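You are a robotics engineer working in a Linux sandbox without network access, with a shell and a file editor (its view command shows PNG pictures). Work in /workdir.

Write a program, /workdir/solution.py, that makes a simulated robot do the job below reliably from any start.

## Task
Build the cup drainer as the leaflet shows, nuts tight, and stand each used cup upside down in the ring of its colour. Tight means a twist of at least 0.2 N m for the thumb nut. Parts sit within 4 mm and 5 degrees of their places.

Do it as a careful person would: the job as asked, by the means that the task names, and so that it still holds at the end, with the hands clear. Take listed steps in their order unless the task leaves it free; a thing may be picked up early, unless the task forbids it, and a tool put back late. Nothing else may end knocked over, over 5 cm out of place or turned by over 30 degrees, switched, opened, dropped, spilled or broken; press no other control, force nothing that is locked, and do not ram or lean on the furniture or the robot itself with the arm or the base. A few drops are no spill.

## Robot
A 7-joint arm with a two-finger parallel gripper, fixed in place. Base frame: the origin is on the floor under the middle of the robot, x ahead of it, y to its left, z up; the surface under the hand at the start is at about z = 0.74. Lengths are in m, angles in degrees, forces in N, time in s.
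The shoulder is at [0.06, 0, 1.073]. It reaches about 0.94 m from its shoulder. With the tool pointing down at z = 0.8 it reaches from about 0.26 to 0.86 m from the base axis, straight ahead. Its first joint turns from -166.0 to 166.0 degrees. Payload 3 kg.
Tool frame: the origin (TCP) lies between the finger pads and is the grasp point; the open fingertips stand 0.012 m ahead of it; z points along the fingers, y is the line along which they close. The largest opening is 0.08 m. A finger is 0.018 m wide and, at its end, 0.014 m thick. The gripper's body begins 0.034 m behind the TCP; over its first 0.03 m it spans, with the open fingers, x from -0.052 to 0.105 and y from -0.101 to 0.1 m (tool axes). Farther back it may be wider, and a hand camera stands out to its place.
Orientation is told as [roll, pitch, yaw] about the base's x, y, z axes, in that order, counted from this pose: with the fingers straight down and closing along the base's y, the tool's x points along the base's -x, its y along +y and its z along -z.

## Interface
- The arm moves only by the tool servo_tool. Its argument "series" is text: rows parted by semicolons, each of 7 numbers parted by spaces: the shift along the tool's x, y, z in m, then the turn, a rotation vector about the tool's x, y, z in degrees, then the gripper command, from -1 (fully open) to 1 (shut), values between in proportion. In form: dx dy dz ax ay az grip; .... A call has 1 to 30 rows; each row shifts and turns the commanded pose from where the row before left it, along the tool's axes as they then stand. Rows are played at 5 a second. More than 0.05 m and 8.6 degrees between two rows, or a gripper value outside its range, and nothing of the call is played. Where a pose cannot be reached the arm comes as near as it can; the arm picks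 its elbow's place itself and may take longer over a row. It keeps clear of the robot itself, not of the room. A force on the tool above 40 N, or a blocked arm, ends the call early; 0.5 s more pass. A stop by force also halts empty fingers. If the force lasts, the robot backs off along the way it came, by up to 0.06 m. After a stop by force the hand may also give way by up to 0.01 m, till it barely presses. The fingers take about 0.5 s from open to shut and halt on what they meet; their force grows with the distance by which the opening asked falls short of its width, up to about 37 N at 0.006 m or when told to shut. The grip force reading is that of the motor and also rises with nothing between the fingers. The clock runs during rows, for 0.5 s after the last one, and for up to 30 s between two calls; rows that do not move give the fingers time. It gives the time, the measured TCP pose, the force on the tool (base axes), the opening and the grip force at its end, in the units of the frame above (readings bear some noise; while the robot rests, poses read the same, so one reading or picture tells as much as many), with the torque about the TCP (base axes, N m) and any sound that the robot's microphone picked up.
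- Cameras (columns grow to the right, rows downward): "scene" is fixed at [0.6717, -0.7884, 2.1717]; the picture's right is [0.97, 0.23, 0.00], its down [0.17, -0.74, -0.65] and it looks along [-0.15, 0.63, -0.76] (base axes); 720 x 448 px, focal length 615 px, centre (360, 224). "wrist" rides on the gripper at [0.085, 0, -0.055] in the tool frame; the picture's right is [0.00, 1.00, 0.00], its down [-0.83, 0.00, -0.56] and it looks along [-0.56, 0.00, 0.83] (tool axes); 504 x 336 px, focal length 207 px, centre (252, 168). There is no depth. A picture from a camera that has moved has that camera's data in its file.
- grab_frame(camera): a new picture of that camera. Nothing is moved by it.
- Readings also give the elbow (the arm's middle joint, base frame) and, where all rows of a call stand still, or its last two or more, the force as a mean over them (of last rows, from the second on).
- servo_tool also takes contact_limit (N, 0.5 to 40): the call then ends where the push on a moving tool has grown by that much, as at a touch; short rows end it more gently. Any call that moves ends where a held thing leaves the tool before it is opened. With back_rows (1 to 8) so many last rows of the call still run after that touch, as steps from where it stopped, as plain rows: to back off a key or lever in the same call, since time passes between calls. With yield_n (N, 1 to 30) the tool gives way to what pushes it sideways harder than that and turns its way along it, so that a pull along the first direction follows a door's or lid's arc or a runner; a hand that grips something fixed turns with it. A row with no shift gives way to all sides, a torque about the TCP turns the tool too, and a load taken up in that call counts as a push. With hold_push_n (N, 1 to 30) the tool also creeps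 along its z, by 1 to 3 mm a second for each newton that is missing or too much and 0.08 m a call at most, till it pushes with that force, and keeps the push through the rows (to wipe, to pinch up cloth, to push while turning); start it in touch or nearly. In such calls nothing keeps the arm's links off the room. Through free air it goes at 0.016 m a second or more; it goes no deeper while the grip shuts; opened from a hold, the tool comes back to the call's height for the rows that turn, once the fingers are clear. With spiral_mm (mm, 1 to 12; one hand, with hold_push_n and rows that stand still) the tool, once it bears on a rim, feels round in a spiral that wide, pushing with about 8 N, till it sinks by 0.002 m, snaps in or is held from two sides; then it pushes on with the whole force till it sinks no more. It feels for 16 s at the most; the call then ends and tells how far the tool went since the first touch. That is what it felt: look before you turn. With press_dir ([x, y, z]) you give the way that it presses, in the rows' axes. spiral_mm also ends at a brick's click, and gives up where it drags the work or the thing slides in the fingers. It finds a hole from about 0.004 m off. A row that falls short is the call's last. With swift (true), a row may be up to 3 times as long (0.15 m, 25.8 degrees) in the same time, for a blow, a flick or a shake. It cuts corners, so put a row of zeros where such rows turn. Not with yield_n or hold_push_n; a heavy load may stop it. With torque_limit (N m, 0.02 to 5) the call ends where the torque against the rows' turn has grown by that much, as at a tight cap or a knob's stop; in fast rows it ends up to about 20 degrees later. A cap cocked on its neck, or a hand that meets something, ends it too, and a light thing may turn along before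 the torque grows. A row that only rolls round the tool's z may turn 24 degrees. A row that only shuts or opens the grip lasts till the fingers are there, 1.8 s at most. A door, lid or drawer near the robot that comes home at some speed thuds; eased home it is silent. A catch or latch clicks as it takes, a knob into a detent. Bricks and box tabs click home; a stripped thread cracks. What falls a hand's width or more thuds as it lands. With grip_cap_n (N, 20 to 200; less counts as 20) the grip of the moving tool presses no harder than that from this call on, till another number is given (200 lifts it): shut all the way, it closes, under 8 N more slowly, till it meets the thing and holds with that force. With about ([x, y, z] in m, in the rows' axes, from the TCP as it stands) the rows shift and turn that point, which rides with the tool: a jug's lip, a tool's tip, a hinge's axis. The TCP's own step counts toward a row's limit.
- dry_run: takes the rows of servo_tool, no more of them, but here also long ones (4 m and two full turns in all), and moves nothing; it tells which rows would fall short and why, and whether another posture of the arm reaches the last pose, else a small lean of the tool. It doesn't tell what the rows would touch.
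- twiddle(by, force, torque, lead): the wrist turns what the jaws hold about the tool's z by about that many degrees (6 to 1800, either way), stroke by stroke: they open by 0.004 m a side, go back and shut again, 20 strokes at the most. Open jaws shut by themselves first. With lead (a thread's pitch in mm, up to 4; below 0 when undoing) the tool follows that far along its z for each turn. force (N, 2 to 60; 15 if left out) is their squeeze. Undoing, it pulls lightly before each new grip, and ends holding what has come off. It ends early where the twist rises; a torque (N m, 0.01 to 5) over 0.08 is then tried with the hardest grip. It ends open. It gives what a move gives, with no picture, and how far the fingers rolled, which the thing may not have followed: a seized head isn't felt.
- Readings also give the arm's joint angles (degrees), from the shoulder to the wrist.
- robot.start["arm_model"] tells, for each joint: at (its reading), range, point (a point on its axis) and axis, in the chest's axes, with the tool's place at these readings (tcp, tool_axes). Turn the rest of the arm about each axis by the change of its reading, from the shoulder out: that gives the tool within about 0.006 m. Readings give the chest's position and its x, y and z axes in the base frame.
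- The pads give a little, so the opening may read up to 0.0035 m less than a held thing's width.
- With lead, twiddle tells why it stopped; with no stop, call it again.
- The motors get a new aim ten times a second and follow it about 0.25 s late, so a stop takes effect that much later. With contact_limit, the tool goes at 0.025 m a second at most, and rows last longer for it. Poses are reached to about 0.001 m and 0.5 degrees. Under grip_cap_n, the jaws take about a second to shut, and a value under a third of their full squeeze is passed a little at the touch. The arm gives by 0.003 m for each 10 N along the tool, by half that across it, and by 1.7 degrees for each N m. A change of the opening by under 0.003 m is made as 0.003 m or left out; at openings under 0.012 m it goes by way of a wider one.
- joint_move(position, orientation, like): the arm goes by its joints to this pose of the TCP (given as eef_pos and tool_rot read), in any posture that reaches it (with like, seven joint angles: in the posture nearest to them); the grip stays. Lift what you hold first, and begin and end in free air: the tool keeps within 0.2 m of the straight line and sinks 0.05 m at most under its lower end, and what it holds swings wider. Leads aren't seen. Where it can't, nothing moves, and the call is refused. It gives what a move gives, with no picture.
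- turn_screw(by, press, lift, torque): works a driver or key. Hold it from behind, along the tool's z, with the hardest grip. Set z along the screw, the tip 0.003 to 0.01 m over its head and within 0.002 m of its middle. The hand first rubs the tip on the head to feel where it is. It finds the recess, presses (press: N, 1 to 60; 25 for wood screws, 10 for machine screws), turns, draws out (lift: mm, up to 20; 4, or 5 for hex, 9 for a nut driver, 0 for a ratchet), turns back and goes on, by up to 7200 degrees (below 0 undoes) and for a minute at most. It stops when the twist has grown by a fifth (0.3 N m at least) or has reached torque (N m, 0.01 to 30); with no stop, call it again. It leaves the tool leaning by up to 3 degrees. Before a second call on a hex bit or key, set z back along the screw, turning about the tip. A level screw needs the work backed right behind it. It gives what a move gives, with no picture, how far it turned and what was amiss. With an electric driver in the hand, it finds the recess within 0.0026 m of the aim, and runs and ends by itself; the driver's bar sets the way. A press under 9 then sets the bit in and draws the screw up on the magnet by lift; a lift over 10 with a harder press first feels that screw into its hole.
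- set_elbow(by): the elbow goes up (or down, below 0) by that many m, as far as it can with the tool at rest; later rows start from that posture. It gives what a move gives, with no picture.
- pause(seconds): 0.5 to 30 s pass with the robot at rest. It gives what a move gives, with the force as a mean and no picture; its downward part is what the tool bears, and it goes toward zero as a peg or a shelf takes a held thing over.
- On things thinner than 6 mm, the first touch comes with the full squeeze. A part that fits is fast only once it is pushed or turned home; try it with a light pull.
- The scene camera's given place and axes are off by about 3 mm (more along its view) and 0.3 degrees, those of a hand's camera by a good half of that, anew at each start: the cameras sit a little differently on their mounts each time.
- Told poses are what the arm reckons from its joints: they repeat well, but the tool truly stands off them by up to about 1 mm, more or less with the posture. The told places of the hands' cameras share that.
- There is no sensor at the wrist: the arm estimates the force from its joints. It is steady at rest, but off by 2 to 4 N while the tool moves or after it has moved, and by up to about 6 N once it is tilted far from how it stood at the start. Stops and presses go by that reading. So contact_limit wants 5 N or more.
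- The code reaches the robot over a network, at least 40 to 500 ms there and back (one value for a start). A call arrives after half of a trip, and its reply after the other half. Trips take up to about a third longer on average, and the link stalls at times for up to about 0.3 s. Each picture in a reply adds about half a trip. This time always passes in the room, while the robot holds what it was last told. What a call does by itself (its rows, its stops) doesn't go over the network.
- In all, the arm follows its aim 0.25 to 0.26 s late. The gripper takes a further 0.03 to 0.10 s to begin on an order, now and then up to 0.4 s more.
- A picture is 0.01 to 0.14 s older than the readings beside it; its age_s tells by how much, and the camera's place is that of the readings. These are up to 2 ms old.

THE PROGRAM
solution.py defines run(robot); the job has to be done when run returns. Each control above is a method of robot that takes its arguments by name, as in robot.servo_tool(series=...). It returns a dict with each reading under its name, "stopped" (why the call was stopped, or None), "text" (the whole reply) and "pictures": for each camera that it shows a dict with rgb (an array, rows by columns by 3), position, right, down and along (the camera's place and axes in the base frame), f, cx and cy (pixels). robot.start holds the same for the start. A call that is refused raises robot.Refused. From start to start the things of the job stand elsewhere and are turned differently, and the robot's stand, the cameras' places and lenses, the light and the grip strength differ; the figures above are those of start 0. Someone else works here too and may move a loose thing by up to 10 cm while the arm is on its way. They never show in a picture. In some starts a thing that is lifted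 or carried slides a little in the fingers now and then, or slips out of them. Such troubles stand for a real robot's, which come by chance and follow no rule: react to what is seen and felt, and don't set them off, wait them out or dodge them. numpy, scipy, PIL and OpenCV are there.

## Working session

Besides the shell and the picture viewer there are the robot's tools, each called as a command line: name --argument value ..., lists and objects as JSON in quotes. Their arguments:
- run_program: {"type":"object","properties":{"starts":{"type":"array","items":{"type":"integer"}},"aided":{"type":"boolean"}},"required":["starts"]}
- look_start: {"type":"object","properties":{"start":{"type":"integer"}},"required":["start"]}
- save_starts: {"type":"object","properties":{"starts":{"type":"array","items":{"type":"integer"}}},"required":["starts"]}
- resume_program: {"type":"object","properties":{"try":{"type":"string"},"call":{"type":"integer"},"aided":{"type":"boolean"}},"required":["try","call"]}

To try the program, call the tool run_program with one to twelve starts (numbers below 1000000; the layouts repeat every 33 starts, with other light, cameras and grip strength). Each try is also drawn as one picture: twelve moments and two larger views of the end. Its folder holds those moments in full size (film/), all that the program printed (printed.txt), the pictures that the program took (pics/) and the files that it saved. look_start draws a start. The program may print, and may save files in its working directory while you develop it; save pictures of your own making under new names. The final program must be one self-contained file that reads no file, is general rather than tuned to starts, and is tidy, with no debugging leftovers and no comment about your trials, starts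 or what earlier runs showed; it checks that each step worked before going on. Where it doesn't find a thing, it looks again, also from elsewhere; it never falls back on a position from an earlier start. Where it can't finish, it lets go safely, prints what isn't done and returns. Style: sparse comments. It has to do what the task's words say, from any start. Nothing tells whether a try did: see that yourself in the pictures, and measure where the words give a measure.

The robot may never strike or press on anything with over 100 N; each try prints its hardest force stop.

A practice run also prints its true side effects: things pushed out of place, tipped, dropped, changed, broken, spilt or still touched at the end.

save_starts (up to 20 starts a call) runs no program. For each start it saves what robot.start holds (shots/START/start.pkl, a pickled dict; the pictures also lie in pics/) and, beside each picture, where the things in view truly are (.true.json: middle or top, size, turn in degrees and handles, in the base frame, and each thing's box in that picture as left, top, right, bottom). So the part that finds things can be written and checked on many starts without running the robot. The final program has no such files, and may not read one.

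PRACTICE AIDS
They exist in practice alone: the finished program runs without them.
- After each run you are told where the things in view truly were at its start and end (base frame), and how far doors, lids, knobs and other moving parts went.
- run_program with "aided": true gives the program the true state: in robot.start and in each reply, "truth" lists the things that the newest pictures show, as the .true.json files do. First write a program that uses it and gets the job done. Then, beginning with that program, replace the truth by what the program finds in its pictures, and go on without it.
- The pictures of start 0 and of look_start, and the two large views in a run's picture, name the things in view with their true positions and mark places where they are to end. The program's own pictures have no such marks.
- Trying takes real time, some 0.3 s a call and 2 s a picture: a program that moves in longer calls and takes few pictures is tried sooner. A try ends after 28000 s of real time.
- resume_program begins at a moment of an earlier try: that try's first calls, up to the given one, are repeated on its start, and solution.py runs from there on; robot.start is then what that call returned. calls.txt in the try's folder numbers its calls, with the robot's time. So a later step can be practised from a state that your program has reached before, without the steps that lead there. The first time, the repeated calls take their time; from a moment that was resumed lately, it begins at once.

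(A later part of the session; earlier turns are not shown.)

```bash
cd /workdir; ls -la runs/053_start8 runs/053_start23 | head -60; cat dev/log.py; cat dev/x21.py; cut -c1-220 runs/053_start23/log.txt | tail -90 | head -60
```

```text
runs/053_start23:
total 8668
drwxr-xr-x   4 agent agent    4096 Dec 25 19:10 .
drwxr-xr-x 151 agent agent    4096 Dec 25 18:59 ..
-rw-r--r--   1 agent agent    3610 Jan  1  1970 calls.txt
drwxr-xr-x   2 agent agent    4096 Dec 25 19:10 film
-rw-r--r--   1 agent agent 1674026 Jan  1  1970 film.png
-rw-r--r--   1 agent agent   12525 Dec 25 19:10 log.txt
drwxr-xr-x   2 agent agent    4096 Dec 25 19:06 pics
-rw-r--r--   1 agent agent     219 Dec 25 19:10 printed.txt
-rw-r--r--   1 agent agent  969391 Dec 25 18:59 scene.pkl
-rw-r--r--   1 agent agent   96935 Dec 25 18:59 solution.py
-rw-r--r--   1 agent agent  265336 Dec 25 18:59 v001.pkl
-rw-r--r--   1 agent agent  281298 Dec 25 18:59 v002.pkl
-rw-r--r--   1 agent agent  265814 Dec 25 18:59 v003.pkl
-rw-r--r--   1 agent agent  268111 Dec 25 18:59 v004.pkl
-rw-r--r--   1 agent agent  256615 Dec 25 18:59 v005.pkl
-rw-r--r--   1 agent agent  272081 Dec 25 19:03 v006.pkl
-rw-r--r--   1 agent agent  243424 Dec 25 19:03 v007.pkl
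-rw-r--r--   1 agent agent  253018 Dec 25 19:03 v008.pkl
-rw-r--r--   1 agent agent  256080 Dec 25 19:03 v009.pkl
-rw-r--r--   1 agent agent  278723 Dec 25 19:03 v010.pkl
-rw-r--r--   1 agent agent  286710 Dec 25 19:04 v011.pkl
-rw-r--r--   1 agent agent  261384 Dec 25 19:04 v012.pkl
-rw-r--r--   1 agent agent  276045 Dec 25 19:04 v013.pkl
-rw-r--r--   1 agent agent  279482 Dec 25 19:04 v014.pkl
-rw-r--r--   1 agent agent  282379 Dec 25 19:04 v015.pkl
-rw-r--r--   1 agent agent  253230 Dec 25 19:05 v016.pkl
-rw-r--r--   1 agent agent  234129 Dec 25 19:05 v017.pkl
-rw-r--r--   1 agent agent  236801 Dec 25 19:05 v018.pkl
-rw-r--r--   1 agent agent  272884 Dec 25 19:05 v019.pkl
-rw-r--r--   1 agent agent  274393 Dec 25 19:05 v020.pkl
-rw-r--r--   1 agent agent  261220 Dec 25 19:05 v021.pkl
-rw-r--r--   1 agent agent  230708 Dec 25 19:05 v022.pkl
-rw-r--r--   1 agent agent  265086 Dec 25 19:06 v023.pkl

runs/053_start8:
total 8244
drwxr-xr-x   4 agent agent    4096 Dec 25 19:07 .
drwxr-xr-x 151 agent agent    4096 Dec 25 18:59 ..
-rw-r--r--   1 agent agent    2404 Jan  1  1970 calls.txt
drwxr-xr-x   2 agent agent    4096 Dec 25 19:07 film
-rw-r--r--   1 agent agent 1684985 Jan  1  1970 film.png
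drwxr-xr-x   2 agent agent    4096 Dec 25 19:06 pics
-rw-r--r--   1 agent agent       0 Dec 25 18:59 printed.txt
-rw-r--r--   1 agent agent  969895 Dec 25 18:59 scene.pkl
-rw-r--r--   1 agent agent   96935 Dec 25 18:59 solution.py
-rw-r--r--   1 agent agent  250448 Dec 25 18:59 v001.pkl
-rw-r--r--   1 agent agent  271939 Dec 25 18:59 v002.pkl
-rw-r--r--   1 agent agent  252113 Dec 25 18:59 v003.pkl
-rw-r--r--   1 agent agent  263831 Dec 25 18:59 v004.pkl
-rw-r--r--   1 agent agent  250595 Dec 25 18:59 v005.pkl
-rw-r--r--   1 agent agent  250045 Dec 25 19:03 v006.pkl
-rw-r--r--   1 agent agent  220715 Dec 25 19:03 v007.pkl
-rw-r--r--   1 agent agent  232423 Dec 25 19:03 v008.pkl
-rw-r--r--   1 agent agent  255521 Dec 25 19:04 v009.pkl
-rw-r--r--   1 agent agent  276925 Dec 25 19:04 v010.pkl
-rw-r--r--   1 agent agent  260224 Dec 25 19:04 v011.pkl
-rw-r--r--   1 agent agent  244614 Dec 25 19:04 v012.pkl
-rw-r--r--   1 agent agent  251075 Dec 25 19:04 v013.pkl


# ================= development logging =================
import pickle, time, traceback, zlib
np.set_printoptions(precision=4,suppress=True,linewidth=200)
_W0=time.time(); _LOG=[]; _T0=time.process_time(); _N=[0]; _CALLS=[0]; _TR=[[]]
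def L(*a): _LOG.append(' '.join(str(x) for x in a))
def _terr(c,T=None):
    T=_TR[0] if T is None else T
    k=c.kind; Ls=[t for t in T if k.name in t['name']]
    if not Ls: return '-'
    mid=c.centre-c.axis*(0.017 if k is HOPPER else k.collar/2)
    t=min(Ls,key=lambda t:norm(mid-t['centre'])); e=(mid-t['centre'])*1000
    return '('+' '.join(f'{v:.1f}' for v in e)+')'+(f" {c.tilt:.0f}/{t['tilt']}" if c.tilt>1 or t['tilt'] else '')+(f" y{(bearing(c.axes[:,0])-t['yaw']+180)%360-180:.1f}" if k is HOPPER else '')
def _d(t): return {'kind':t.kind.name,'centre':t.centre,'axes':t.axes}
class _Robot:
    def __init__(s,r): s.r=r; s.start=r.start; s.Refused=r.Refused; s.t=0
    def __getattr__(s,n):
        def f(**k):
            try: d=getattr(s.r,n)(**k)
            except s.r.Refused as e: L('  REFUSED',n,str(e)[:150]); raise
            if _CALLS[0]>1500 or time.time()-_W0>3000: raise RuntimeError('dev limit')
            _CALLS[0]+=1; s.t=d.get('time_s',s.t)
            if n=='grab_frame': _TR[0]=d.get('truth') or []; s.pic=d['pictures'][k['camera']]
            if d.get('stopped') and 'changed by as much' not in d['stopped']: L('  STOP',n,d['stopped'][:150])
            if n=='twiddle': L('  twiddle',d['fingers rolled'],d['strokes'],d['eef_pos'],d['tool_rot'],d['ft_torque'])
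            if 'spiral_mm' in k: L('  spiral',d['time_s'],d['eef_pos'])
            if n!='grab_frame':
                for l in d['text'].split('\n'):
                    if l and not l.startswith(('time_s','eef_pos','tool_rot','contact_force','ft_torque','grip_width','gripper_force','joint angles','elbow','chest','mean force','fingers rolled','strokes','stopped','joints allow')): L('  TEXT',n,l[:200])
            return d
        return f
def _wrap(cls,name,pre=None,post=None):
    old=getattr(cls,name)
    def new(s,*a,**k):
        if pre: pre(s,*a,**k)
        r=old(s,*a,**k)
        if post: post(s,r,*a,**k)
        return r
    setattr(cls,name,new)
def _look(s,v):
    import sys
    a=s.arm; _N[0]+=1; v.n=_N[0]; pic=dict(s.robot.pic); pic['rgb']=cv2.imencode('.png',np.asarray(pic['rgb']))[1]
    pickle.dump({'pic':pic,'p':a.p,'R':a.R,'q':a.q,'w':a.width,'truth':_TR[0],'things':{n:_d(t) for n,t in s.world.things.items()},'table':s.world.table,'held':s.held,'mount':s.mount.copy(),'by':sys._getframe(2).f_code.co_name,'call':_CALLS[0]},open(f'v{_N[0]:03d}.pkl','wb'))
_wrap(Job,'look',post=_look)
def _hd(s): return f'[c{_CALLS[0]} v{_N[0]} t{s.robot.t:.0f} cpu{time.process_time()-_T0:.0f}]'
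def _ev(s,n,V): return '%.2f/%.1f'%s.world.evidence(n,V)+' a%.2f'%agreement(s.world.things[n],V,s.world.solids(n))
_wrap(Job,'find',post=lambda s,r,n,V,near=None,least=0: L(' find',n,r,_ev(s,n,V) if r else '',_terr(s.world.things[n],sum([getattr(v,'T',[]) for v in V],[])) if r else ''))
_wrap(Job,'look',post=lambda s,v: setattr(v,'T',_TR[0]))
_wrap(Job,'search',pre=lambda s,n: L(_hd(s),'SEARCH',n))
_wrap(Job,'fetch',pre=lambda s,n,g: L(_hd(s),'FETCH',n,'' if g else 'BLOCKER'))
_wrap(Job,'tighten',pre=lambda s,n,g: L(_hd(s),'tighten',n),post=lambda s,r,n,g: L(' tightened',s.world.things[n].centre,_terr(s.world.things[n])))
def _pose(R): return f'yaw{bearing(-R[:,0]):.0f} tilt{angle(R[:,2],-UP)*np.sign(-R[2,0]):.0f} roll{angle(R[:,1],UP)-90:.0f}'
def _hs(h): return f'{(h.centre*1e3).round(1)} lean{np.degrees(np.arctan2(-h.axis[0],-h.axis[2])):.1f} side{np.degrees(h.axis[1]):.1f}'
_wrap(Job,'take',pre=lambda s,n,h,a,l: L(_hd(s),'take',_hs(h),_pose(a.R),f'cost{a.cost:.1f} q',a.q.round().astype(int)))
_wrap(Job,'watch',post=lambda s,r,n: L('  watch',f'v{_N[0]}',_ev(s,n,s.views[n][-1:]),_terr(s.world.things[n]),'ALONE' if len(s.views[n])==1 else ''))
_wrap(World,'fit_in_hand',pre=lambda s,n,v,p,R: setattr(s,'hv',v))
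_wrap(Job,'watch_hold',post=lambda s,v,closely=0: L('  hold',f'v{_N[0]}',_ev(s,s.held,[s.world.hv]),_hs(s.hold),'w',s.arm.width,s.arm.squeeze,_terr(s.world.things[s.held])))
_wrap(Job,'put',pre=lambda s,g: L(_hd(s),'put',g.on,g.pose.centre.round(3),f'tilt{g.pose.tilt:.0f}'))
_wrap(World,'sighted',post=lambda s,r,n,v: L('  sighted',n,((r.centre-s.things[n].centre)*1e3).round(1),f'{bearing(r.axes[:,0])-bearing(s.things[n].axes[:,0]):.2f}'))
_wrap(Job,'lower',post=lambda s,r,p,g: L('  lower',r,((s.arm.p-p)*1e3).round(1),_pose(s.arm.R)))
_wrap(Arm,'jaws',post=lambda s,r,w,**k: L('  jaws',f'{w*1e3:.1f}',s.width,s.squeeze) if s.squeeze>1.5 and w>0.03 else 0)
_wrap(Job,'set_down',pre=lambda s: L(_hd(s),'SET DOWN'))
_wrap(Job,'let_go',pre=lambda s,pl: setattr(s,'lg',s.held),post=lambda s,r,pl: L('  left',f'v{_N[0]}',_ev(s,s.lg,s.views[s.lg][-1:]),'off',((s.world.things[s.lg].centre-pl.centre)*1e3).round(1),_terr(s.world.things[s.lg])))
_wrap(Job,'look_round',post=lambda s,r,p,y: setattr(s,'lr',r))
_wrap(Job,'inspect',pre=lambda s: L(_hd(s),'inspect'),post=lambda s,r: L(' inspected',*[f'{n[:3]} {_ev(s,n,s.lr)}{_terr(s.world.things[n])};' for n in s.placed]))
_print=print
def print(*a): L('>>',*a); _SAID.append(' '.join(str(x) for x in a)[:70].replace('Retrying: ',''))
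_SAID=[]
_run=run
def run(robot):
    r=_Robot(robot); P=robot.start['pictures']
    pickle.dump({'pic':dict(P['scene']),'truth':robot.start.get('truth')},open('scene.pkl','wb'))
    try: _run(r)
    except Exception: L(traceback.format_exc()); _print(traceback.format_exc()[-600:])
    L('end',r.t,'cpu',time.process_time()-_T0)
    open('log.txt','w').write('\n'.join(_LOG)+'\n'); _print(' | '.join(f'{x} x{_SAID.count(x)}' for x in dict.fromkeys(_SAID))[-400:])
_hr=hole_raised
def hole_raised(n,v):
    r=_hr(n,v)
    if r: L('  hole raised',round(float(n.tilt)))
    return r


_take=Job.take; _DROP=[0]
def _drop_test(job,name,hold,access,lift):
    _take(job,name,hold,access,lift)
    if name!='hopper' or _DROP[0]>=len(_WHERE): return
    (x,y,z),roll,yaw=_WHERE[_DROP[0]]; _DROP[0]+=1; w=job.world; arm=job.arm
    place=Thing(HOPPER,np.array([x,y,z]),turn(UP,yaw)@turn(X,roll)).carried_by(w.base.centre,w.base.axes)
    R=place.axes@job.hold.axes.T; p=place.centre-R@job.hold.centre
    arm.line(arm.aim*[1,1,0]+0.98*UP); arm.line(p*[1,1,0]+0.98*UP,R); arm.line(p,R)
    arm.jaws(0.05); arm.wait(5); arm.line(arm.aim-0.03*R[:,2]); arm.jaws(0)
    L('DROPPED',_DROP[0]); job.misses=0
Job.take=_drop_test
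def _build(job):
    job.clear_mast(); job.survey(); w=job.world
    for step in STEPS[:2]: job.do_step(step)
    for k in range(4):
        if job.do_step(STEPS[2]): break
    job.inspect(); print('placed',list(job.placed))
Job.build=_build
_run2=run
def run(robot):
    global _WHERE
    r=np.random.default_rng(int(abs(robot.start['pictures']['scene']['rgb'][100:110,100:110].astype(int).sum())))
    _WHERE=[((r.uniform(-0.03,0.03),r.uniform(-0.12,0.0),0.19),r.uniform(-25,25),r.uniform(-8,8))]
    L('WHERE',_WHERE)
    _run2(robot)
[c136 v23 t265 cpu108] FETCH hopper 
[c136 v23 t265 cpu108] take [ -0. -41.   1.] lean-0.0 side0.0 yaw75 tilt-0 roll-0 cost1.6 q [ 67   8   0 123   0  50  -9]
>> Retrying: there is no free path
[c137 v23 t266 cpu108] FETCH hopper 
[c137 v23 t266 cpu108] take [ -0. -41.   1.] lean-0.0 side0.0 yaw75 tilt-0 roll-0 cost2.2 q [ 67   8   0 123   0  50  -9]
>> Retrying: there is no free path
[c138 v23 t268 cpu108] FETCH hopper 
[c138 v23 t268 cpu108] take [-0.1 41.   1. ] lean-8.0 side0.0 yaw75 tilt-8 roll-0 cost1.8 q [ 59  14   0 112  -2  62 -15]
>> Retrying: there is no free path
[c139 v23 t269 cpu109] FETCH hopper 
[c139 v23 t269 cpu109] take [-0.1 41.   1. ] lean-8.0 side0.0 yaw-105 tilt-8 roll0 cost3.1 q [  66    5    0  129    2   39 -190]
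>> Retrying: there is no free path
[c140 v23 t270 cpu111] FETCH hopper 
[c140 v23 t270 cpu111] take [ -0. -41.   1.] lean-0.0 side0.0 yaw75 tilt-0 roll-0 cost0.1 q [ 67   8   0 123   0  50  -9]
>> Retrying: there is no free path
[c141 v23 t273 cpu111] FETCH hopper 
[c141 v23 t273 cpu111] take [ -0. -41.   1.] lean-0.0 side0.0 yaw75 tilt-0 roll-0 cost0.1 q [ 67   8   0 123   0  50  -9]
>> Retrying: there is no free path
[c142 v23 t275 cpu111] FETCH hopper 
[c142 v23 t275 cpu111] take [ 0. 41.  1.] lean-0.0 side0.0 yaw75 tilt-0 roll-0 cost0.5 q [ 58  10   0 119   0  51 -17]
>> Retrying: there is no free path
[c143 v23 t276 cpu112] FETCH hopper 
[c143 v23 t276 cpu112] take [-0. 41.  1.] lean-0.0 side0.0 yaw-105 tilt0 roll0 cost1.3 q [  67    8    0  123    0   50 -189]
>> Retrying: there is no free path
[c144 v23 t277 cpu112] FETCH hopper 
[c144 v23 t277 cpu112] take [  0. -41.   1.] lean-0.0 side0.0 yaw-105 tilt0 roll0 cost1.5 q [  58   10    0  119    0   51 -197]
>> Retrying: there is no free path
[c145 v23 t279 cpu112] FETCH hopper 
[c145 v23 t279 cpu112] take [  0.1 -41.    1. ] lean8.0 side0.0 yaw75 tilt8 roll-0 cost1.3 q [ 66   5   0 129   2  39 -10]
>> Retrying: there is no free path
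[c146 v23 t280 cpu112] FETCH hopper 
[c146 v23 t280 cpu112] take [ -0. -41.   1.] lean-0.0 side0.0 yaw75 tilt-0 roll-0 cost2.7 q [ 67   8   0 123   0  50  -9]
>> Retrying: there is no free path
[c147 v23 t281 cpu113] FETCH hopper 
[c147 v23 t281 cpu113] take [-0. 41.  1.] lean-0.0 side0.0 yaw-105 tilt0 roll0 cost2.4 q [  67    8    0  123    0   50 -189]
>> Retrying: there is no free path
[c148 v23 t283 cpu116] FETCH hopper BLOCKER
[c148 v23 t283 cpu117] take [ 0. 41.  1.] lean-0.0 side0.0 yaw75 tilt-0 roll-0 cost0.1 q [ 58  10   0 119   0  51 -17]
>> Retrying: there is no free path
[c149 v23 t288 cpu120] FETCH hopper BLOCKER
[c149 v23 t288 cpu120] take [ 0. 41.  1.] lean-0.0 side0.0 yaw75 tilt-0 roll-0 cost0.1 q [ 58  10   0 119   0  51 -17]
>> Retrying: there is no free path
[c150 v23 t292 cpu123] FETCH hopper BLOCKER
[c150 v23 t292 cpu124] take [ 0. 41.  1.] lean-0.0 side0.0 yaw75 tilt-0 roll-0 cost0.4 q [ 58  10   0 119   0  51 -17]
>> Retrying: there is no free path
[c151 v23 t297 cpu127] FETCH hopper BLOCKER
[c151 v23 t297 cpu128] take [-0. 41.  1.] lean-0.0 side0.0 yaw-105 tilt0 roll0 cost1.5 q [  67    8    0  123    0   50 -189]
>> Retrying: there is no free path
[c152 v23 t302 cpu131] FETCH hopper BLOCKER
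[c152 v23 t302 cpu133] take [ 0. 41.  1.] lean-0.0 side0.0 yaw75 tilt-0 roll-0 cost2.1 q [ 58  10   0 119   0  51 -17]
>> Retrying: there is no free path
[c153 v23 t308 cpu135] FETCH hopper BLOCKER
[c153 v23 t308 cpu138] take [ 0. 41.  1.] lean-0.0 side0.0 yaw75 tilt-0 roll-0 cost1.7 q [ 58  10   0 119   0  51 -17]
>> Retrying: there is no free path
[c154 v23 t314 cpu141] FETCH hopper BLOCKER
[c154 v23 t314 cpu144] take [  0.1 -41.    1. ] lean8.0 side0.0 yaw-105 tilt8 roll0 cost2.0 q [  59   14    0  112   -2   62 -195]
>> Retrying: there is no free path
[c155 v23 t321 cpu147] FETCH hopper BLOCKER
[c155 v23 t321 cpu151] take [-0. 41.  1.] lean-0.0 side0.0 yaw-105 tilt0 roll0 cost3.3 q [  67    8    0  123    0   50 -189]
>> Retrying: there is no free path
```

```bash
cd /workdir; free -m; cat /sys/fs/cgroup/memory.max /sys/fs/cgroup/memory.peak /sys/fs/cgroup/memory.events 2>/dev/null; ls -la --time-style=full-iso runs/053_start8 | tail -22; cut -c1-220 runs/053_start23/log.txt | head -75 | tail -45; cat dev/lib.py
```

```text
               total        used        free      shared  buff/cache   available
Mem:            3984         382        3320          13         527        3601
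Swap:              0           0           0
-rw-r--r--   1 agent agent  271939 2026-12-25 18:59:38.681925983 +0000 v002.pkl
-rw-r--r--   1 agent agent  252113 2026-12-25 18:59:41.874682139 +0000 v003.pkl
-rw-r--r--   1 agent agent  263831 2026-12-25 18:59:45.049614160 +0000 v004.pkl
-rw-r--r--   1 agent agent  250595 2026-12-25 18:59:48.445566406 +0000 v005.pkl
-rw-r--r--   1 agent agent  250045 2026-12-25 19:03:42.278846587 +0000 v006.pkl
-rw-r--r--   1 agent agent  220715 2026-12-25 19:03:46.755592024 +0000 v007.pkl
-rw-r--r--   1 agent agent  232423 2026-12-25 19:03:53.153365016 +0000 v008.pkl
-rw-r--r--   1 agent agent  255521 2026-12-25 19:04:03.234575023 +0000 v009.pkl
-rw-r--r--   1 agent agent  276925 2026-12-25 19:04:11.280914069 +0000 v010.pkl
-rw-r--r--   1 agent agent  260224 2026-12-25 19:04:26.442692767 +0000 v011.pkl
-rw-r--r--   1 agent agent  244614 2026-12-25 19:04:31.930546307 +0000 v012.pkl
-rw-r--r--   1 agent agent  251075 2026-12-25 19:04:38.977221447 +0000 v013.pkl
-rw-r--r--   1 agent agent  254849 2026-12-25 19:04:48.187881221 +0000 v014.pkl
-rw-r--r--   1 agent agent  253745 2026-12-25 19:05:00.742893755 +0000 v015.pkl
-rw-r--r--   1 agent agent  239337 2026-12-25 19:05:12.888243330 +0000 v016.pkl
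-rw-r--r--   1 agent agent  227358 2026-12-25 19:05:17.358923299 +0000 v017.pkl
-rw-r--r--   1 agent agent  226658 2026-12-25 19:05:24.966849762 +0000 v018.pkl
-rw-r--r--   1 agent agent  252968 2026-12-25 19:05:34.726010477 +0000 v019.pkl
-rw-r--r--   1 agent agent  249827 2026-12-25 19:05:48.919300883 +0000 v020.pkl
-rw-r--r--   1 agent agent  231752 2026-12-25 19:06:21.387838649 +0000 v021.pkl
-rw-r--r--   1 agent agent  194955 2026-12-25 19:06:26.009613352 +0000 v022.pkl
-rw-r--r--   1 agent agent  206568 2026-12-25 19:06:32.755029144 +0000 v023.pkl
[c68 v15 t125 cpu62] FETCH first spacer 
[c68 v15 t125 cpu64] take [ 0.   0.  27.5] lean-0.0 side0.0 yaw120 tilt0 roll-0 cost0.3 q [ 41  61   0  63   0  56 -79]
  watch v16 0.68/1.0 a0.93 (-0.0 -0.3 0.8) 
  watch v17 0.82/1.0 a0.95 (-0.1 -0.5 0.9) 
  hold v18 0.71/0.7 a0.93 [ 0.5  0.9 28. ] lean-0.1 side0.1 w 0.0189 44.5 (-0.2 -0.2 0.1)
[c81 v18 t146 cpu64] put base [-0.142  0.     0.085] tilt0
  hold v19 0.88/0.7 a0.91 [ 0.5  0.9 28. ] lean-0.1 side0.1 w 0.0189 45.4 (-1.0 -0.9 0.0)
  sighted base [-0.2 -0.8 -0.1] 0.05
  lower True [ 0.6 -0.1 -0.2] yaw135 tilt0 roll0
  left v20 0.49/0.9 a0.92 off [0.1 0.6 0. ] (-0.7 -0.1 0.4)
[c93 v20 t165 cpu66] FETCH hopper 
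[c93 v20 t165 cpu66] take [  0. -41.   1.] lean-0.0 side0.0 yaw37 tilt0 roll0 cost0.3 q [ 73  25   0 136   0  19  36]
  watch v21 0.93/1.0 a0.90 (-0.5 1.0 -0.2) y0.2 
  watch v22 0.83/0.5 a0.80 (-0.5 1.2 -0.2) y0.2 
  TEXT servo_tool out of reach, approached as far as the arm can: row 21 (row 21: joint 2, 7 at its end (1 is at the shoulder); short by 0.004 m and 4.0 degrees)
DROPPED 1
[c116 v23 t205 cpu67] SEARCH hopper
>> No view: there is no free path
>> No view: there is no free path
>> No view: there is no free path
>> Retrying: there is no place to look from
[c117 v23 t206 cpu68] FETCH hopper 
[c117 v23 t206 cpu68] take [ -0. -41.   1.] lean-0.0 side0.0 yaw75 tilt-0 roll-0 cost0.1 q [ 67   8   0 123   0  50  -9]
>> Retrying: there is no free path
[c118 v23 t208 cpu68] FETCH hopper 
[c118 v23 t208 cpu68] take [ -0. -41.   1.] lean-0.0 side0.0 yaw75 tilt-0 roll-0 cost0.5 q [ 67   8   0 123   0  50  -9]
>> Retrying: there is no free path
[c119 v23 t209 cpu69] FETCH hopper 
[c119 v23 t209 cpu69] take [-0. 41.  1.] lean-0.0 side0.0 yaw-105 tilt0 roll0 cost1.6 q [  67    8    0  123    0   50 -189]
>> Retrying: there is no free path
[c120 v23 t210 cpu69] FETCH hopper 
[c120 v23 t210 cpu69] take [ 0. 41.  1.] lean-0.0 side0.0 yaw75 tilt-0 roll-0 cost1.5 q [ 58  10   0 119   0  51 -17]
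>> Retrying: there is no free path
[c121 v23 t212 cpu69] FETCH hopper 
[c121 v23 t212 cpu69] take [ 0. 41.  1.] lean-0.0 side0.0 yaw75 tilt-0 roll-0 cost1.6 q [ 58  10   0 119   0  51 -17]
>> Retrying: there is no free path
[c122 v23 t213 cpu70] FETCH hopper 
[c122 v23 t213 cpu70] take [ 0. 41.  1.] lean-0.0 side0.0 yaw75 tilt-0 roll-0 cost3.1 q [ 58  10   0 119   0  51 -17]
>> Retrying: there is no free path
[c123 v23 t214 cpu70] FETCH hopper 
[c123 v23 t214 cpu70] take [-0.1 41.   1. ] lean-8.0 side0.0 yaw75 tilt-8 roll-0 cost2.2 q [ 59  14   0 112  -2  62 -15]
>> Retrying: there is no free path
[c124 v23 t216 cpu73] FETCH hopper BLOCKER
[c124 v23 t216 cpu74] take [ 0. 41.  1.] lean-0.0 side0.0 yaw75 tilt-0 roll-0 cost0.1 q [ 58  10   0 119   0  51 -17]
>> Retrying: there is no free path
import pickle,time,sys,json,glob,os
MODS=[f for f in ('a_head','a2_things','b_arm','c_view','d_find','e_world','f_plan','g_job') if os.path.exists(f'/workdir/src/{f}.py')]
exec(compile(''.join(open(f'/workdir/src/{f}.py').read() for f in MODS),'/workdir/solution_src.py','exec'))
open('/workdir/solution_src.py','w').write(''.join(open(f'/workdir/src/{f}.py').read() for f in MODS))
np.set_printoptions(precision=4,suppress=True,linewidth=200)
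def loadrun(D):
    ms,mw=np.zeros(6),np.zeros(6); sc=pickle.load(open(D+'/scene.pkl','rb')); V=[View(sc['pic'],ms)]; T=list(sc['truth'])
    for f in sorted(glob.glob(D+'/v*.pkl')):
        d=pickle.load(open(f,'rb')); V.append(HandView(d['pic'],mw,d['p'],d['R'],0.08)); T+=d['truth']
    T=list({(t['name'],tuple(t['centre'])):t for t in T}.values())
    return V,T,ms,mw
RUNS=['/workdir/runs/014_start0']+[d for d in sorted(glob.glob('/workdir/runs/015_start*')) if '14' not in d[-2:]]
def terr(c,T):
    k=c.kind; L=[t for t in T if k.name in t['name']]
    if not L: return 'no truth'
    mid=c.centre-c.axis*(0.017 if k is HOPPER else k.collar/2)
    t=min(L,key=lambda t:norm(mid-t['centre'])); e=(mid-t['centre'])*1000
    return f"{e.round().astype(int)}".replace('  ',' ')+(f" {c.tilt:.0f}/{t['tilt']}" if abs(c.tilt-t['tilt'])>1 else '')+(f" y{(bearing(c.axes[:,0])-t['yaw']+180)%360-180:.1f}" if k is HOPPER else '')
KINDS={k.name:k for k in [BASE,HOPPER,LEAFLET,PEG_BOARD,BEAKER,SPACER,NUT]+CUPS}
def loadv(D,n,mount=None):
    d=pickle.load(open(f'{D}/v{n:03d}.pkl','rb')); d['pic']['rgb']=cv2.imdecode(d['pic']['rgb'],1)
    v=HandView(d['pic'],d['mount'] if mount is None else mount,d['p'],d['R'],d['w']); v.d=d
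    w=World(); w.table=d['table']; w.things={n:Thing(KINDS[t['kind']],t['centre'],t['axes']) for n,t in d['things'].items()}
    return v,w
def draw(v,things,sc=1.0):
    im=cv2.resize(np.ascontiguousarray(v.d['pic']['rgb'][...,::-1]),None,fx=sc,fy=sc,interpolation=cv2.INTER_CUBIC if sc>1 else cv2.INTER_AREA)
    for t in things:
        if t.kind in (LEAFLET,PEG_BOARD): continue
        for c,p,_ in edges(t,v.at):
            for u in (v.pixels(p)+0.5)*sc-0.5: cv2.circle(im,tuple(np.rint(u).astype(int).tolist()),0 if sc<1.5 else 1,(255,0,255),-1)
    return im
def sheet(ims,cols,out='/workdir/view/a.png'):
    ims=ims+[0*ims[0]]*(-len(ims)%cols); cv2.imwrite(out,np.vstack([np.hstack(ims[i:i+cols]) for i in range(0,len(ims),cols)]))
def layout(s):
    d=pickle.load(open('/workdir/dev/worlds.pkl','rb'))[s]; w=World(); w.table=d['table']; w.mailer=d['mailer']
    w.things={n:Thing(KINDS[t['kind']],t['centre'],t['axes']) for n,t in d['things'].items()}
    return w,Chain(pickle.load(open(f'/workdir/shots/{s}/start.pkl','rb')))
```

```bash
cd /workdir; cat src/a_head.py src/a2_things.py src/b_arm.py
```

```text
"""Builds the cup drainer of the leaflet and stands the used cups upside down in its rings."""
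from copy import copy
from dataclasses import dataclass, replace
from functools import cache, cached_property

import cv2
import numpy as np
from scipy.ndimage import map_coordinates
from scipy.optimize import least_squares
from scipy.spatial.transform import Rotation

X, Y, UP = np.eye(3)
FINGERS_DOWN = np.diag([-1.0, 1.0, -1.0])
CAMERA_AT = np.array([0.085, 0.0, -0.055])
CAMERA_LOOK = np.array([-0.562, 0.0, 0.827])
TABLE = 0.740
BASE_TOP = 0.760


class Trouble(Exception):
    """A step went wrong; it may work when tried again."""


def norm(v):
    return np.linalg.norm(v, axis=-1)


def unit(v):
    return v / (norm(v)[..., None] + 1e-12)


def dot(a, b):
    return np.sum(a * b, axis=-1)


def turn(axis, degrees):
    return Rotation.from_rotvec(unit(axis) * np.radians(degrees)[..., None]).as_matrix()


def angle(a, b):
    return np.degrees(np.arccos(np.clip(dot(unit(a), unit(b)), -1, 1)))


def heading(degrees):
    a = np.radians(degrees)
    return np.stack([np.cos(a), np.sin(a), 0 * a], -1)


def bearing(v):
    return np.degrees(np.arctan2(v[..., 1], v[..., 0]))


def tool(yaw, tilt=0.0):
    """Tool axes; the camera points against the yaw, and a positive tilt lowers it."""
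    return turn(UP, yaw) @ turn(Y, -np.asarray(tilt)) @ FINGERS_DOWN


def grid(*values):
    return [g.ravel() for g in np.meshgrid(*values, indexing="ij")]


# ---------------------------------------------------------------- the kit

ROD_X, ROD_TOP = 0.142, 0.893
PLATE_ON_TABLE, PLATE_ON_SPACERS = 0.782, 0.877
RING_X = {"orange": -0.082, "teal": 0.0, "green": 0.082}
LEAFLET_SLOPE = np.array([0.0, np.sin(np.radians(28)), np.cos(np.radians(28))])


@dataclass(frozen=True)
class Kind:
    """A sort of thing; the round ones are cones about their local z, centred on the origin."""
    name: str
    colour: str = ""
    height: float = 0.0
    foot: float = 0.0
    top: float = 0.0
    lip: float = 0.0
    collar: float = 0.0
    bevel: float = 0.0

    def radius(self, z):
        return self.foot + (self.top - self.foot) * np.clip(z / self.height + 0.5, 0, 1)

    def depth(self, rise):
        """How far the lowest point lies under the centre when the axis has this upward part."""
        side, end = np.sqrt(np.maximum(0, 1 - rise ** 2)), self.height / 2
        return np.max([self.foot * side + end * rise, (self.top + self.lip) * side - end * rise,
                       0.6 * self.foot * side + (end + self.collar) * rise], 0)

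    @property
    def lying_rise(self):
        return np.sin(np.arctan2(self.top + self.lip - self.foot, self.height))


BASE, HOPPER, LEAFLET, PEG_BOARD = Kind("base"), Kind("hopper"), Kind("leaflet"), Kind("peg board")
BEAKER = Kind("beaker", "grey", 0.070, 0.0241, 0.029)
SPACER = Kind("spacer", "black", 0.075, 0.0099, 0.0099)
NUT = Kind("nut", "black", 0.011, 0.0138, 0.0138, collar=0.004)
CUPS = [Kind(f"{colour} cup", colour, 0.080, 0.0218, 0.0331, lip=0.0026, bevel=0.0007) for colour in RING_X]


def axes_about(axis):
    """Axes with the given z and a level y."""
    level = np.cross(UP, axis)
    y = unit(np.where(norm(level)[..., None] < 1e-6, Y, level))
    return np.stack([np.cross(y, axis), y, axis], -1)


@dataclass
class Thing:
    """A thing's pose, or a batch of poses. The origins of base and hopper lie in their top faces."""
    kind: Kind
    centre: np.ndarray
    axes: np.ndarray

    @property
    def axis(self):
        return self.axes[..., 2]

    @property
    def tilt(self):
        return angle(self.axis, UP)

    def __getitem__(self, index):
        return Thing(self.kind, self.centre[index], self.axes[index])

    def point(self, local):
        return self.centre + np.asarray(local, float) @ self.axes.T

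    def local(self, points):
        return (points - self.centre) @ self.axes

    def seen_from(self, p, R):
        return Thing(self.kind, (self.centre - p) @ R, R.T @ self.axes)

    def carried_by(self, p, R):
        return Thing(self.kind, p + R @ self.centre, R @ self.axes)

    def shifted(self, by):
        return replace(self, centre=self.centre + by)

    def flipped(self):
        return replace(self, axes=self.axes * [-1, 1, -1])

    def solids(self):
        kind = self.kind

        def box(centre, half, axes=np.eye(3)):
            return Solid(self.point(centre), self.axes @ axes, np.array(half))

        def post(x, y, z0, z1, radius, taper=0.0):
            return Solid(self.point([x, y, (z0 + z1) / 2]), self.axes, np.array([radius, radius, (z1 - z0) / 2]), taper)

        if kind is BASE:
            return [box([0, 0, -0.01], [0.165, 0.05, 0.01]), post(0, 0, 0, 0.006, 0.0305),
                    *(post(x, 0, 0, ROD_TOP - BASE_TOP, 0.004) for x in (-ROD_X, ROD_X))]
        if kind is HOPPER:
            return [box([0, 0, -0.021], [0.16, 0.025, 0.021]), box([0, 0, -0.015], [0.124, 0.042, 0.015]),
                    *(post(x, 0, 0, 0.008, 0.041) for x in RING_X.values())]
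        if kind is PEG_BOARD:
            return [box([0, 0, 0.005], [0.095, 0.025, 0.005]), *(post(x, 0, 0, 0.026, 0.004) for x in (0.025, 0.075))]
        if kind is LEAFLET:
            back = np.cross(LEAFLET_SLOPE, X)
            return [box(0.145 * LEAFLET_SLOPE + 0.04 * back, [0.212, 0.04, 0.16], np.array([X, back, LEAFLET_SLOPE]).T)]
        wide = kind.top + kind.lip
        return [post(0, 0, -kind.height / 2, kind.height / 2, (kind.foot + wide) / 2, (wide - kind.foot) / kind.height)]

    def balls(self):
        """Rows of centre and radius that roughly fill the thing."""
        kind = self.kind
        if kind is HOPPER:
            points, radius = patch(np.linspace(-0.142, 0.142, 13), [-0.02, 0.02], -0.02), 0.024
        else:
            radius = min(0.007, kind.height / 2)
            heights = np.linspace(-1, 1, int(kind.height / 0.02) + 2) * (kind.height / 2 - radius)
            points = np.vstack([circle(z * UP, kind.radius(z) + kind.lip - radius, int(kind.top / 0.003) + 2) for z in heights])
        return balls_at(self.point(points), radius)


@dataclass
class Solid:
    """A box or, with a taper, a cone about its local z."""
    centre: np.ndarray
    axes: np.ndarray
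    half: np.ndarray
    taper: float = None

    def distance(self, points):
        local = (points - self.centre) @ self.axes
        if self.taper is None:
            gap = np.abs(local) - self.half
        else:
            radius = self.half[0] + self.taper * np.clip(local[..., 2], -self.half[2], self.half[2])
            gap = np.stack([norm(local[..., :2]) - radius, np.abs(local[..., 2]) - self.half[2]], -1)
        return norm(np.maximum(gap, 0)) + np.minimum(gap.max(-1), 0)

    @cached_property
    def extent(self):
        return np.abs(self.axes) @ (self.half + np.array([1, 1, 0]) * (self.taper or 0) * self.half[2])


def gaps(balls, solids, far=0.05):
    """The distance of each ball from the nearest solid, up to far."""
    points, radii = balls[..., :3].reshape(-1, 3), balls[..., 3].ravel()
    result = np.full(len(points), far)
    low, high = (points - far - radii[:, None]).T.copy(), (points + far + radii[:, None]).T.copy()
    for solid in solids:
        near = np.arange(len(points))
        for k in (2, 0, 1):
            near = near[(low[k, near] < solid.centre[k] + solid.extent[k]) & (high[k, near] > solid.centre[k] - solid.extent[k])]
        result[near] = np.minimum(result[near], solid.distance(points[near]) - radii[near])
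    return result.reshape(balls.shape[:-1])


def balls_at(points, radius):
    return np.concatenate([points, np.full((*points.shape[:-1], 1), radius)], -1)


def hidden(points, eye, solids):
    """Which of the points lie within a solid, behind it or nearly so."""
    rays = eye - points[..., None, :]
    steps = np.minimum(np.geomspace(0.004, 0.4, 42)[:, None], norm(rays)[..., None])
    probes = np.concatenate([points[..., None, :] + steps * unit(rays), np.minimum(0.05 * steps, 0.004)], -1)
    return gaps(probes, solids, 0.001).min(-1) < 0


def patch(xs, ys, z):
    x, y = grid(xs, ys)
    return np.stack([x, y, 0 * x + z], 1)


def circle(centre, radius, n=24):
    return np.asarray(centre) + radius * heading(np.arange(n) * 360 / n)


# ---------------------------------------------------------------- the arm

class Chain:
    """Forward and inverse kinematics for batches of postures."""

    def __init__(self, start):
        model = start["arm_model"]
        chest, axes = np.array(start["chest position"]), np.array(start["chest axes"])
        self.at = np.array(model["at"])
        self.points = chest + np.array(model["point"]) @ axes
        self.axes = unit(np.array(model["axis"]) @ axes)
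        self.tcp = chest + np.array(model["tcp"]) @ axes
        self.tool = (np.array(model["tool_axes"]) @ axes).T
        self.low, self.high = (np.array(model["range"]) + [7, -7]).T
        self.low[3], self.high[3] = 33, self.high[3] + 4

    def forward(self, q):
        R, t = np.tile(np.eye(3), (len(q), 1, 1)), np.zeros((len(q), 3))
        points, axes = [], []
        for point, axis, change in zip(self.points, self.axes, (q - self.at).T):
            points.append(R @ point + t)
            axes.append(R @ axis)
            R = R @ turn(axis, change)
            t = points[-1] - R @ point
        return R @ self.tcp + t, R @ self.tool, np.stack(points, 1), np.stack(axes, 1)

    def first_guess(self, p, R):
        wrist = p - 0.2 * R[:, :, 2] - self.points[0]
        q = np.tile([0.0, 15, 0, 105, 0, 60, 0], (len(p), 1))
        q[:, 0] = bearing(wrist)
        twist = Rotation.from_matrix(self.forward(q)[1].transpose(0, 2, 1) @ R).as_quat()
        middle = (self.low[6] + self.high[6]) / 2
        q[:, 6] = (2 * np.degrees(np.arctan2(twist[:, 2], twist[:, 3])) - middle + 180) % 360 - 180 + middle
        return q

    def solve(self, p, R, seed=None):
        """Postures for the poses, and which of them get there."""
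        postures = np.clip(self.first_guess(p, R), self.low, self.high) if seed is None else seed.copy()
        low, high = np.minimum(postures, self.low), np.maximum(postures, self.high)
        left = np.arange(len(p))
        for step in range(36):
            q = postures[left]
            at, axes_now, points, axes = self.forward(q)
            twist = Rotation.from_matrix(R[left] @ axes_now.transpose(0, 2, 1)).as_rotvec()
            error = np.hstack([p[left] - at, 0.25 * twist])
            J = np.concatenate([np.cross(axes, at[:, None] - points), 0.25 * axes], 2)
            J = J * np.where((q <= low[left]) | (q >= high[left]), 0.2, 1.0)[..., None]
            pull = np.radians(-q) * [0, 0, 0.2, 0, 0.03, 0, 0] * (seed is None and step < 12)
            rest = error - np.einsum("nj,njk->nk", pull, J)
            weights = np.linalg.solve(J.transpose(0, 2, 1) @ J + 3e-4 * np.eye(6), rest[..., None])
            change = np.degrees((J @ weights)[..., 0] + pull)
            change *= np.minimum(1, 25 / (np.abs(change).max(1, keepdims=True) + 1e-9))
            postures[left] = np.clip(q + change, low[left], high[left])
            left = left[(norm(error) > 3e-4) | (seed is None and step < 12)]
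            if not len(left):
                break
        return postures, ~np.isin(np.arange(len(p)), left)

    def strain(self, q):
        """Grows near the joints' limits, with a swung elbow and with a straight wrist."""
        room = np.minimum(q - self.low - 5 * np.eye(7)[3], self.high - q)
        return np.exp(-room / 12).sum(1) + (q[:, 2] / 45) ** 2 + np.abs(q[:, 4]) / 200 + np.exp(-np.maximum(q[:, 5], 0) / 10)


class Arm:
    """The robot's controls, with the commanded pose kept track of."""

    def __init__(self, robot):
        self.robot = robot
        self.chain = Chain(robot.start)
        self.read(robot.start)
        self.aim, self.aim_R = self.p, self.R
        self.grip = -1.0

    def read(self, reply):
        self.reply = reply
        self.p = np.array(reply["eef_pos"])
        self.R = Rotation.from_euler("xyz", reply["tool_rot"], degrees=True).as_matrix() @ FINGERS_DOWN
        self.q = np.array(reply["joint angles"])
        self.width = reply["grip_width"]
        self.squeeze = reply["gripper_force"]
        return reply.get("stopped")

    def play(self, rows, **options):
        for i in range(0, len(rows), 30):
            series = "; ".join(" ".join(f"{v:.5f}" for v in (*row, self.grip)) for row in rows[i:i + 30])
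            stopped = self.read(self.robot.servo_tool(series=series, **options))
            if stopped:
                return stopped
        return None

    def rows(self, ps, Rs, step=0.025, turn_step=7.0):
        """Rows that lead from the commanded pose straight through each of the given ones."""
        rows = []
        for p0, R0, p1, R1 in zip([self.aim, *ps], [self.aim_R, *Rs], ps, Rs):
            twist = Rotation.from_matrix(R0.T @ R1).as_rotvec(degrees=True)
            n = int(max(1, np.ceil(norm(p1 - p0) / step), np.ceil(norm(twist) / turn_step)))
            rows += [[*((p1 - p0) / n @ R0 @ turn(twist, norm(twist) * i / n)), *twist / n] for i in range(n)]
        return rows

    def line(self, p, R=None, step=0.025, turn_step=7.0, **options):
        """Moves straight to a pose; returns why it was stopped, if it was."""
        R = self.aim_R if R is None else R
        stopped = self.play(self.rows([p], [R], step, turn_step), **options)
        shift = p - self.aim
        if not stopped:
            self.aim, self.aim_R = p, R
        elif "row's line" in stopped and np.allclose(R, self.aim_R):
            self.aim = self.aim + shift * np.clip(dot(self.p - self.aim, shift) / (dot(shift, shift) + 1e-12), 0, 1)
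        else:
            self.aim, self.aim_R = self.p, self.R
        return stopped

    def swing(self, ps, Rs, q):
        """Goes by the joints to the last pose, in the given posture, or else by rows through all poses."""
        rpy = Rotation.from_matrix(Rs[-1] @ FINGERS_DOWN).as_euler("xyz", degrees=True)
        try:
            stopped = self.read(self.robot.joint_move(position=ps[-1].tolist(), orientation=rpy.tolist(), like=q.tolist()))
        except self.robot.Refused:
            stopped = self.play(self.rows(ps, Rs))
        self.aim, self.aim_R = (self.p, self.R) if stopped else (ps[-1], Rs[-1])
        return stopped

    def feel_down(self):
        """Presses down and feels round till the held thing sinks."""
        self.play([[0] * 6] * 5, hold_push_n=8, spiral_mm=4, press_dir=(-UP @ self.aim_R).tolist())
        self.aim = self.p

    def twiddle(self, **options):
        stopped = self.read(self.robot.twiddle(**options))
        self.aim, self.aim_R = self.p, self.R
        return stopped

    def jaws(self, width, **options):
        self.grip = float(np.clip(1 - width / 0.04, -1, 1))
        return self.play([[0] * 6], **options)

    def shut(self):
        self.jaws(0, grip_cap_n=200)
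        self.wait()

    def wait(self, rows=2):
        return self.play([[0] * 6] * rows)
```

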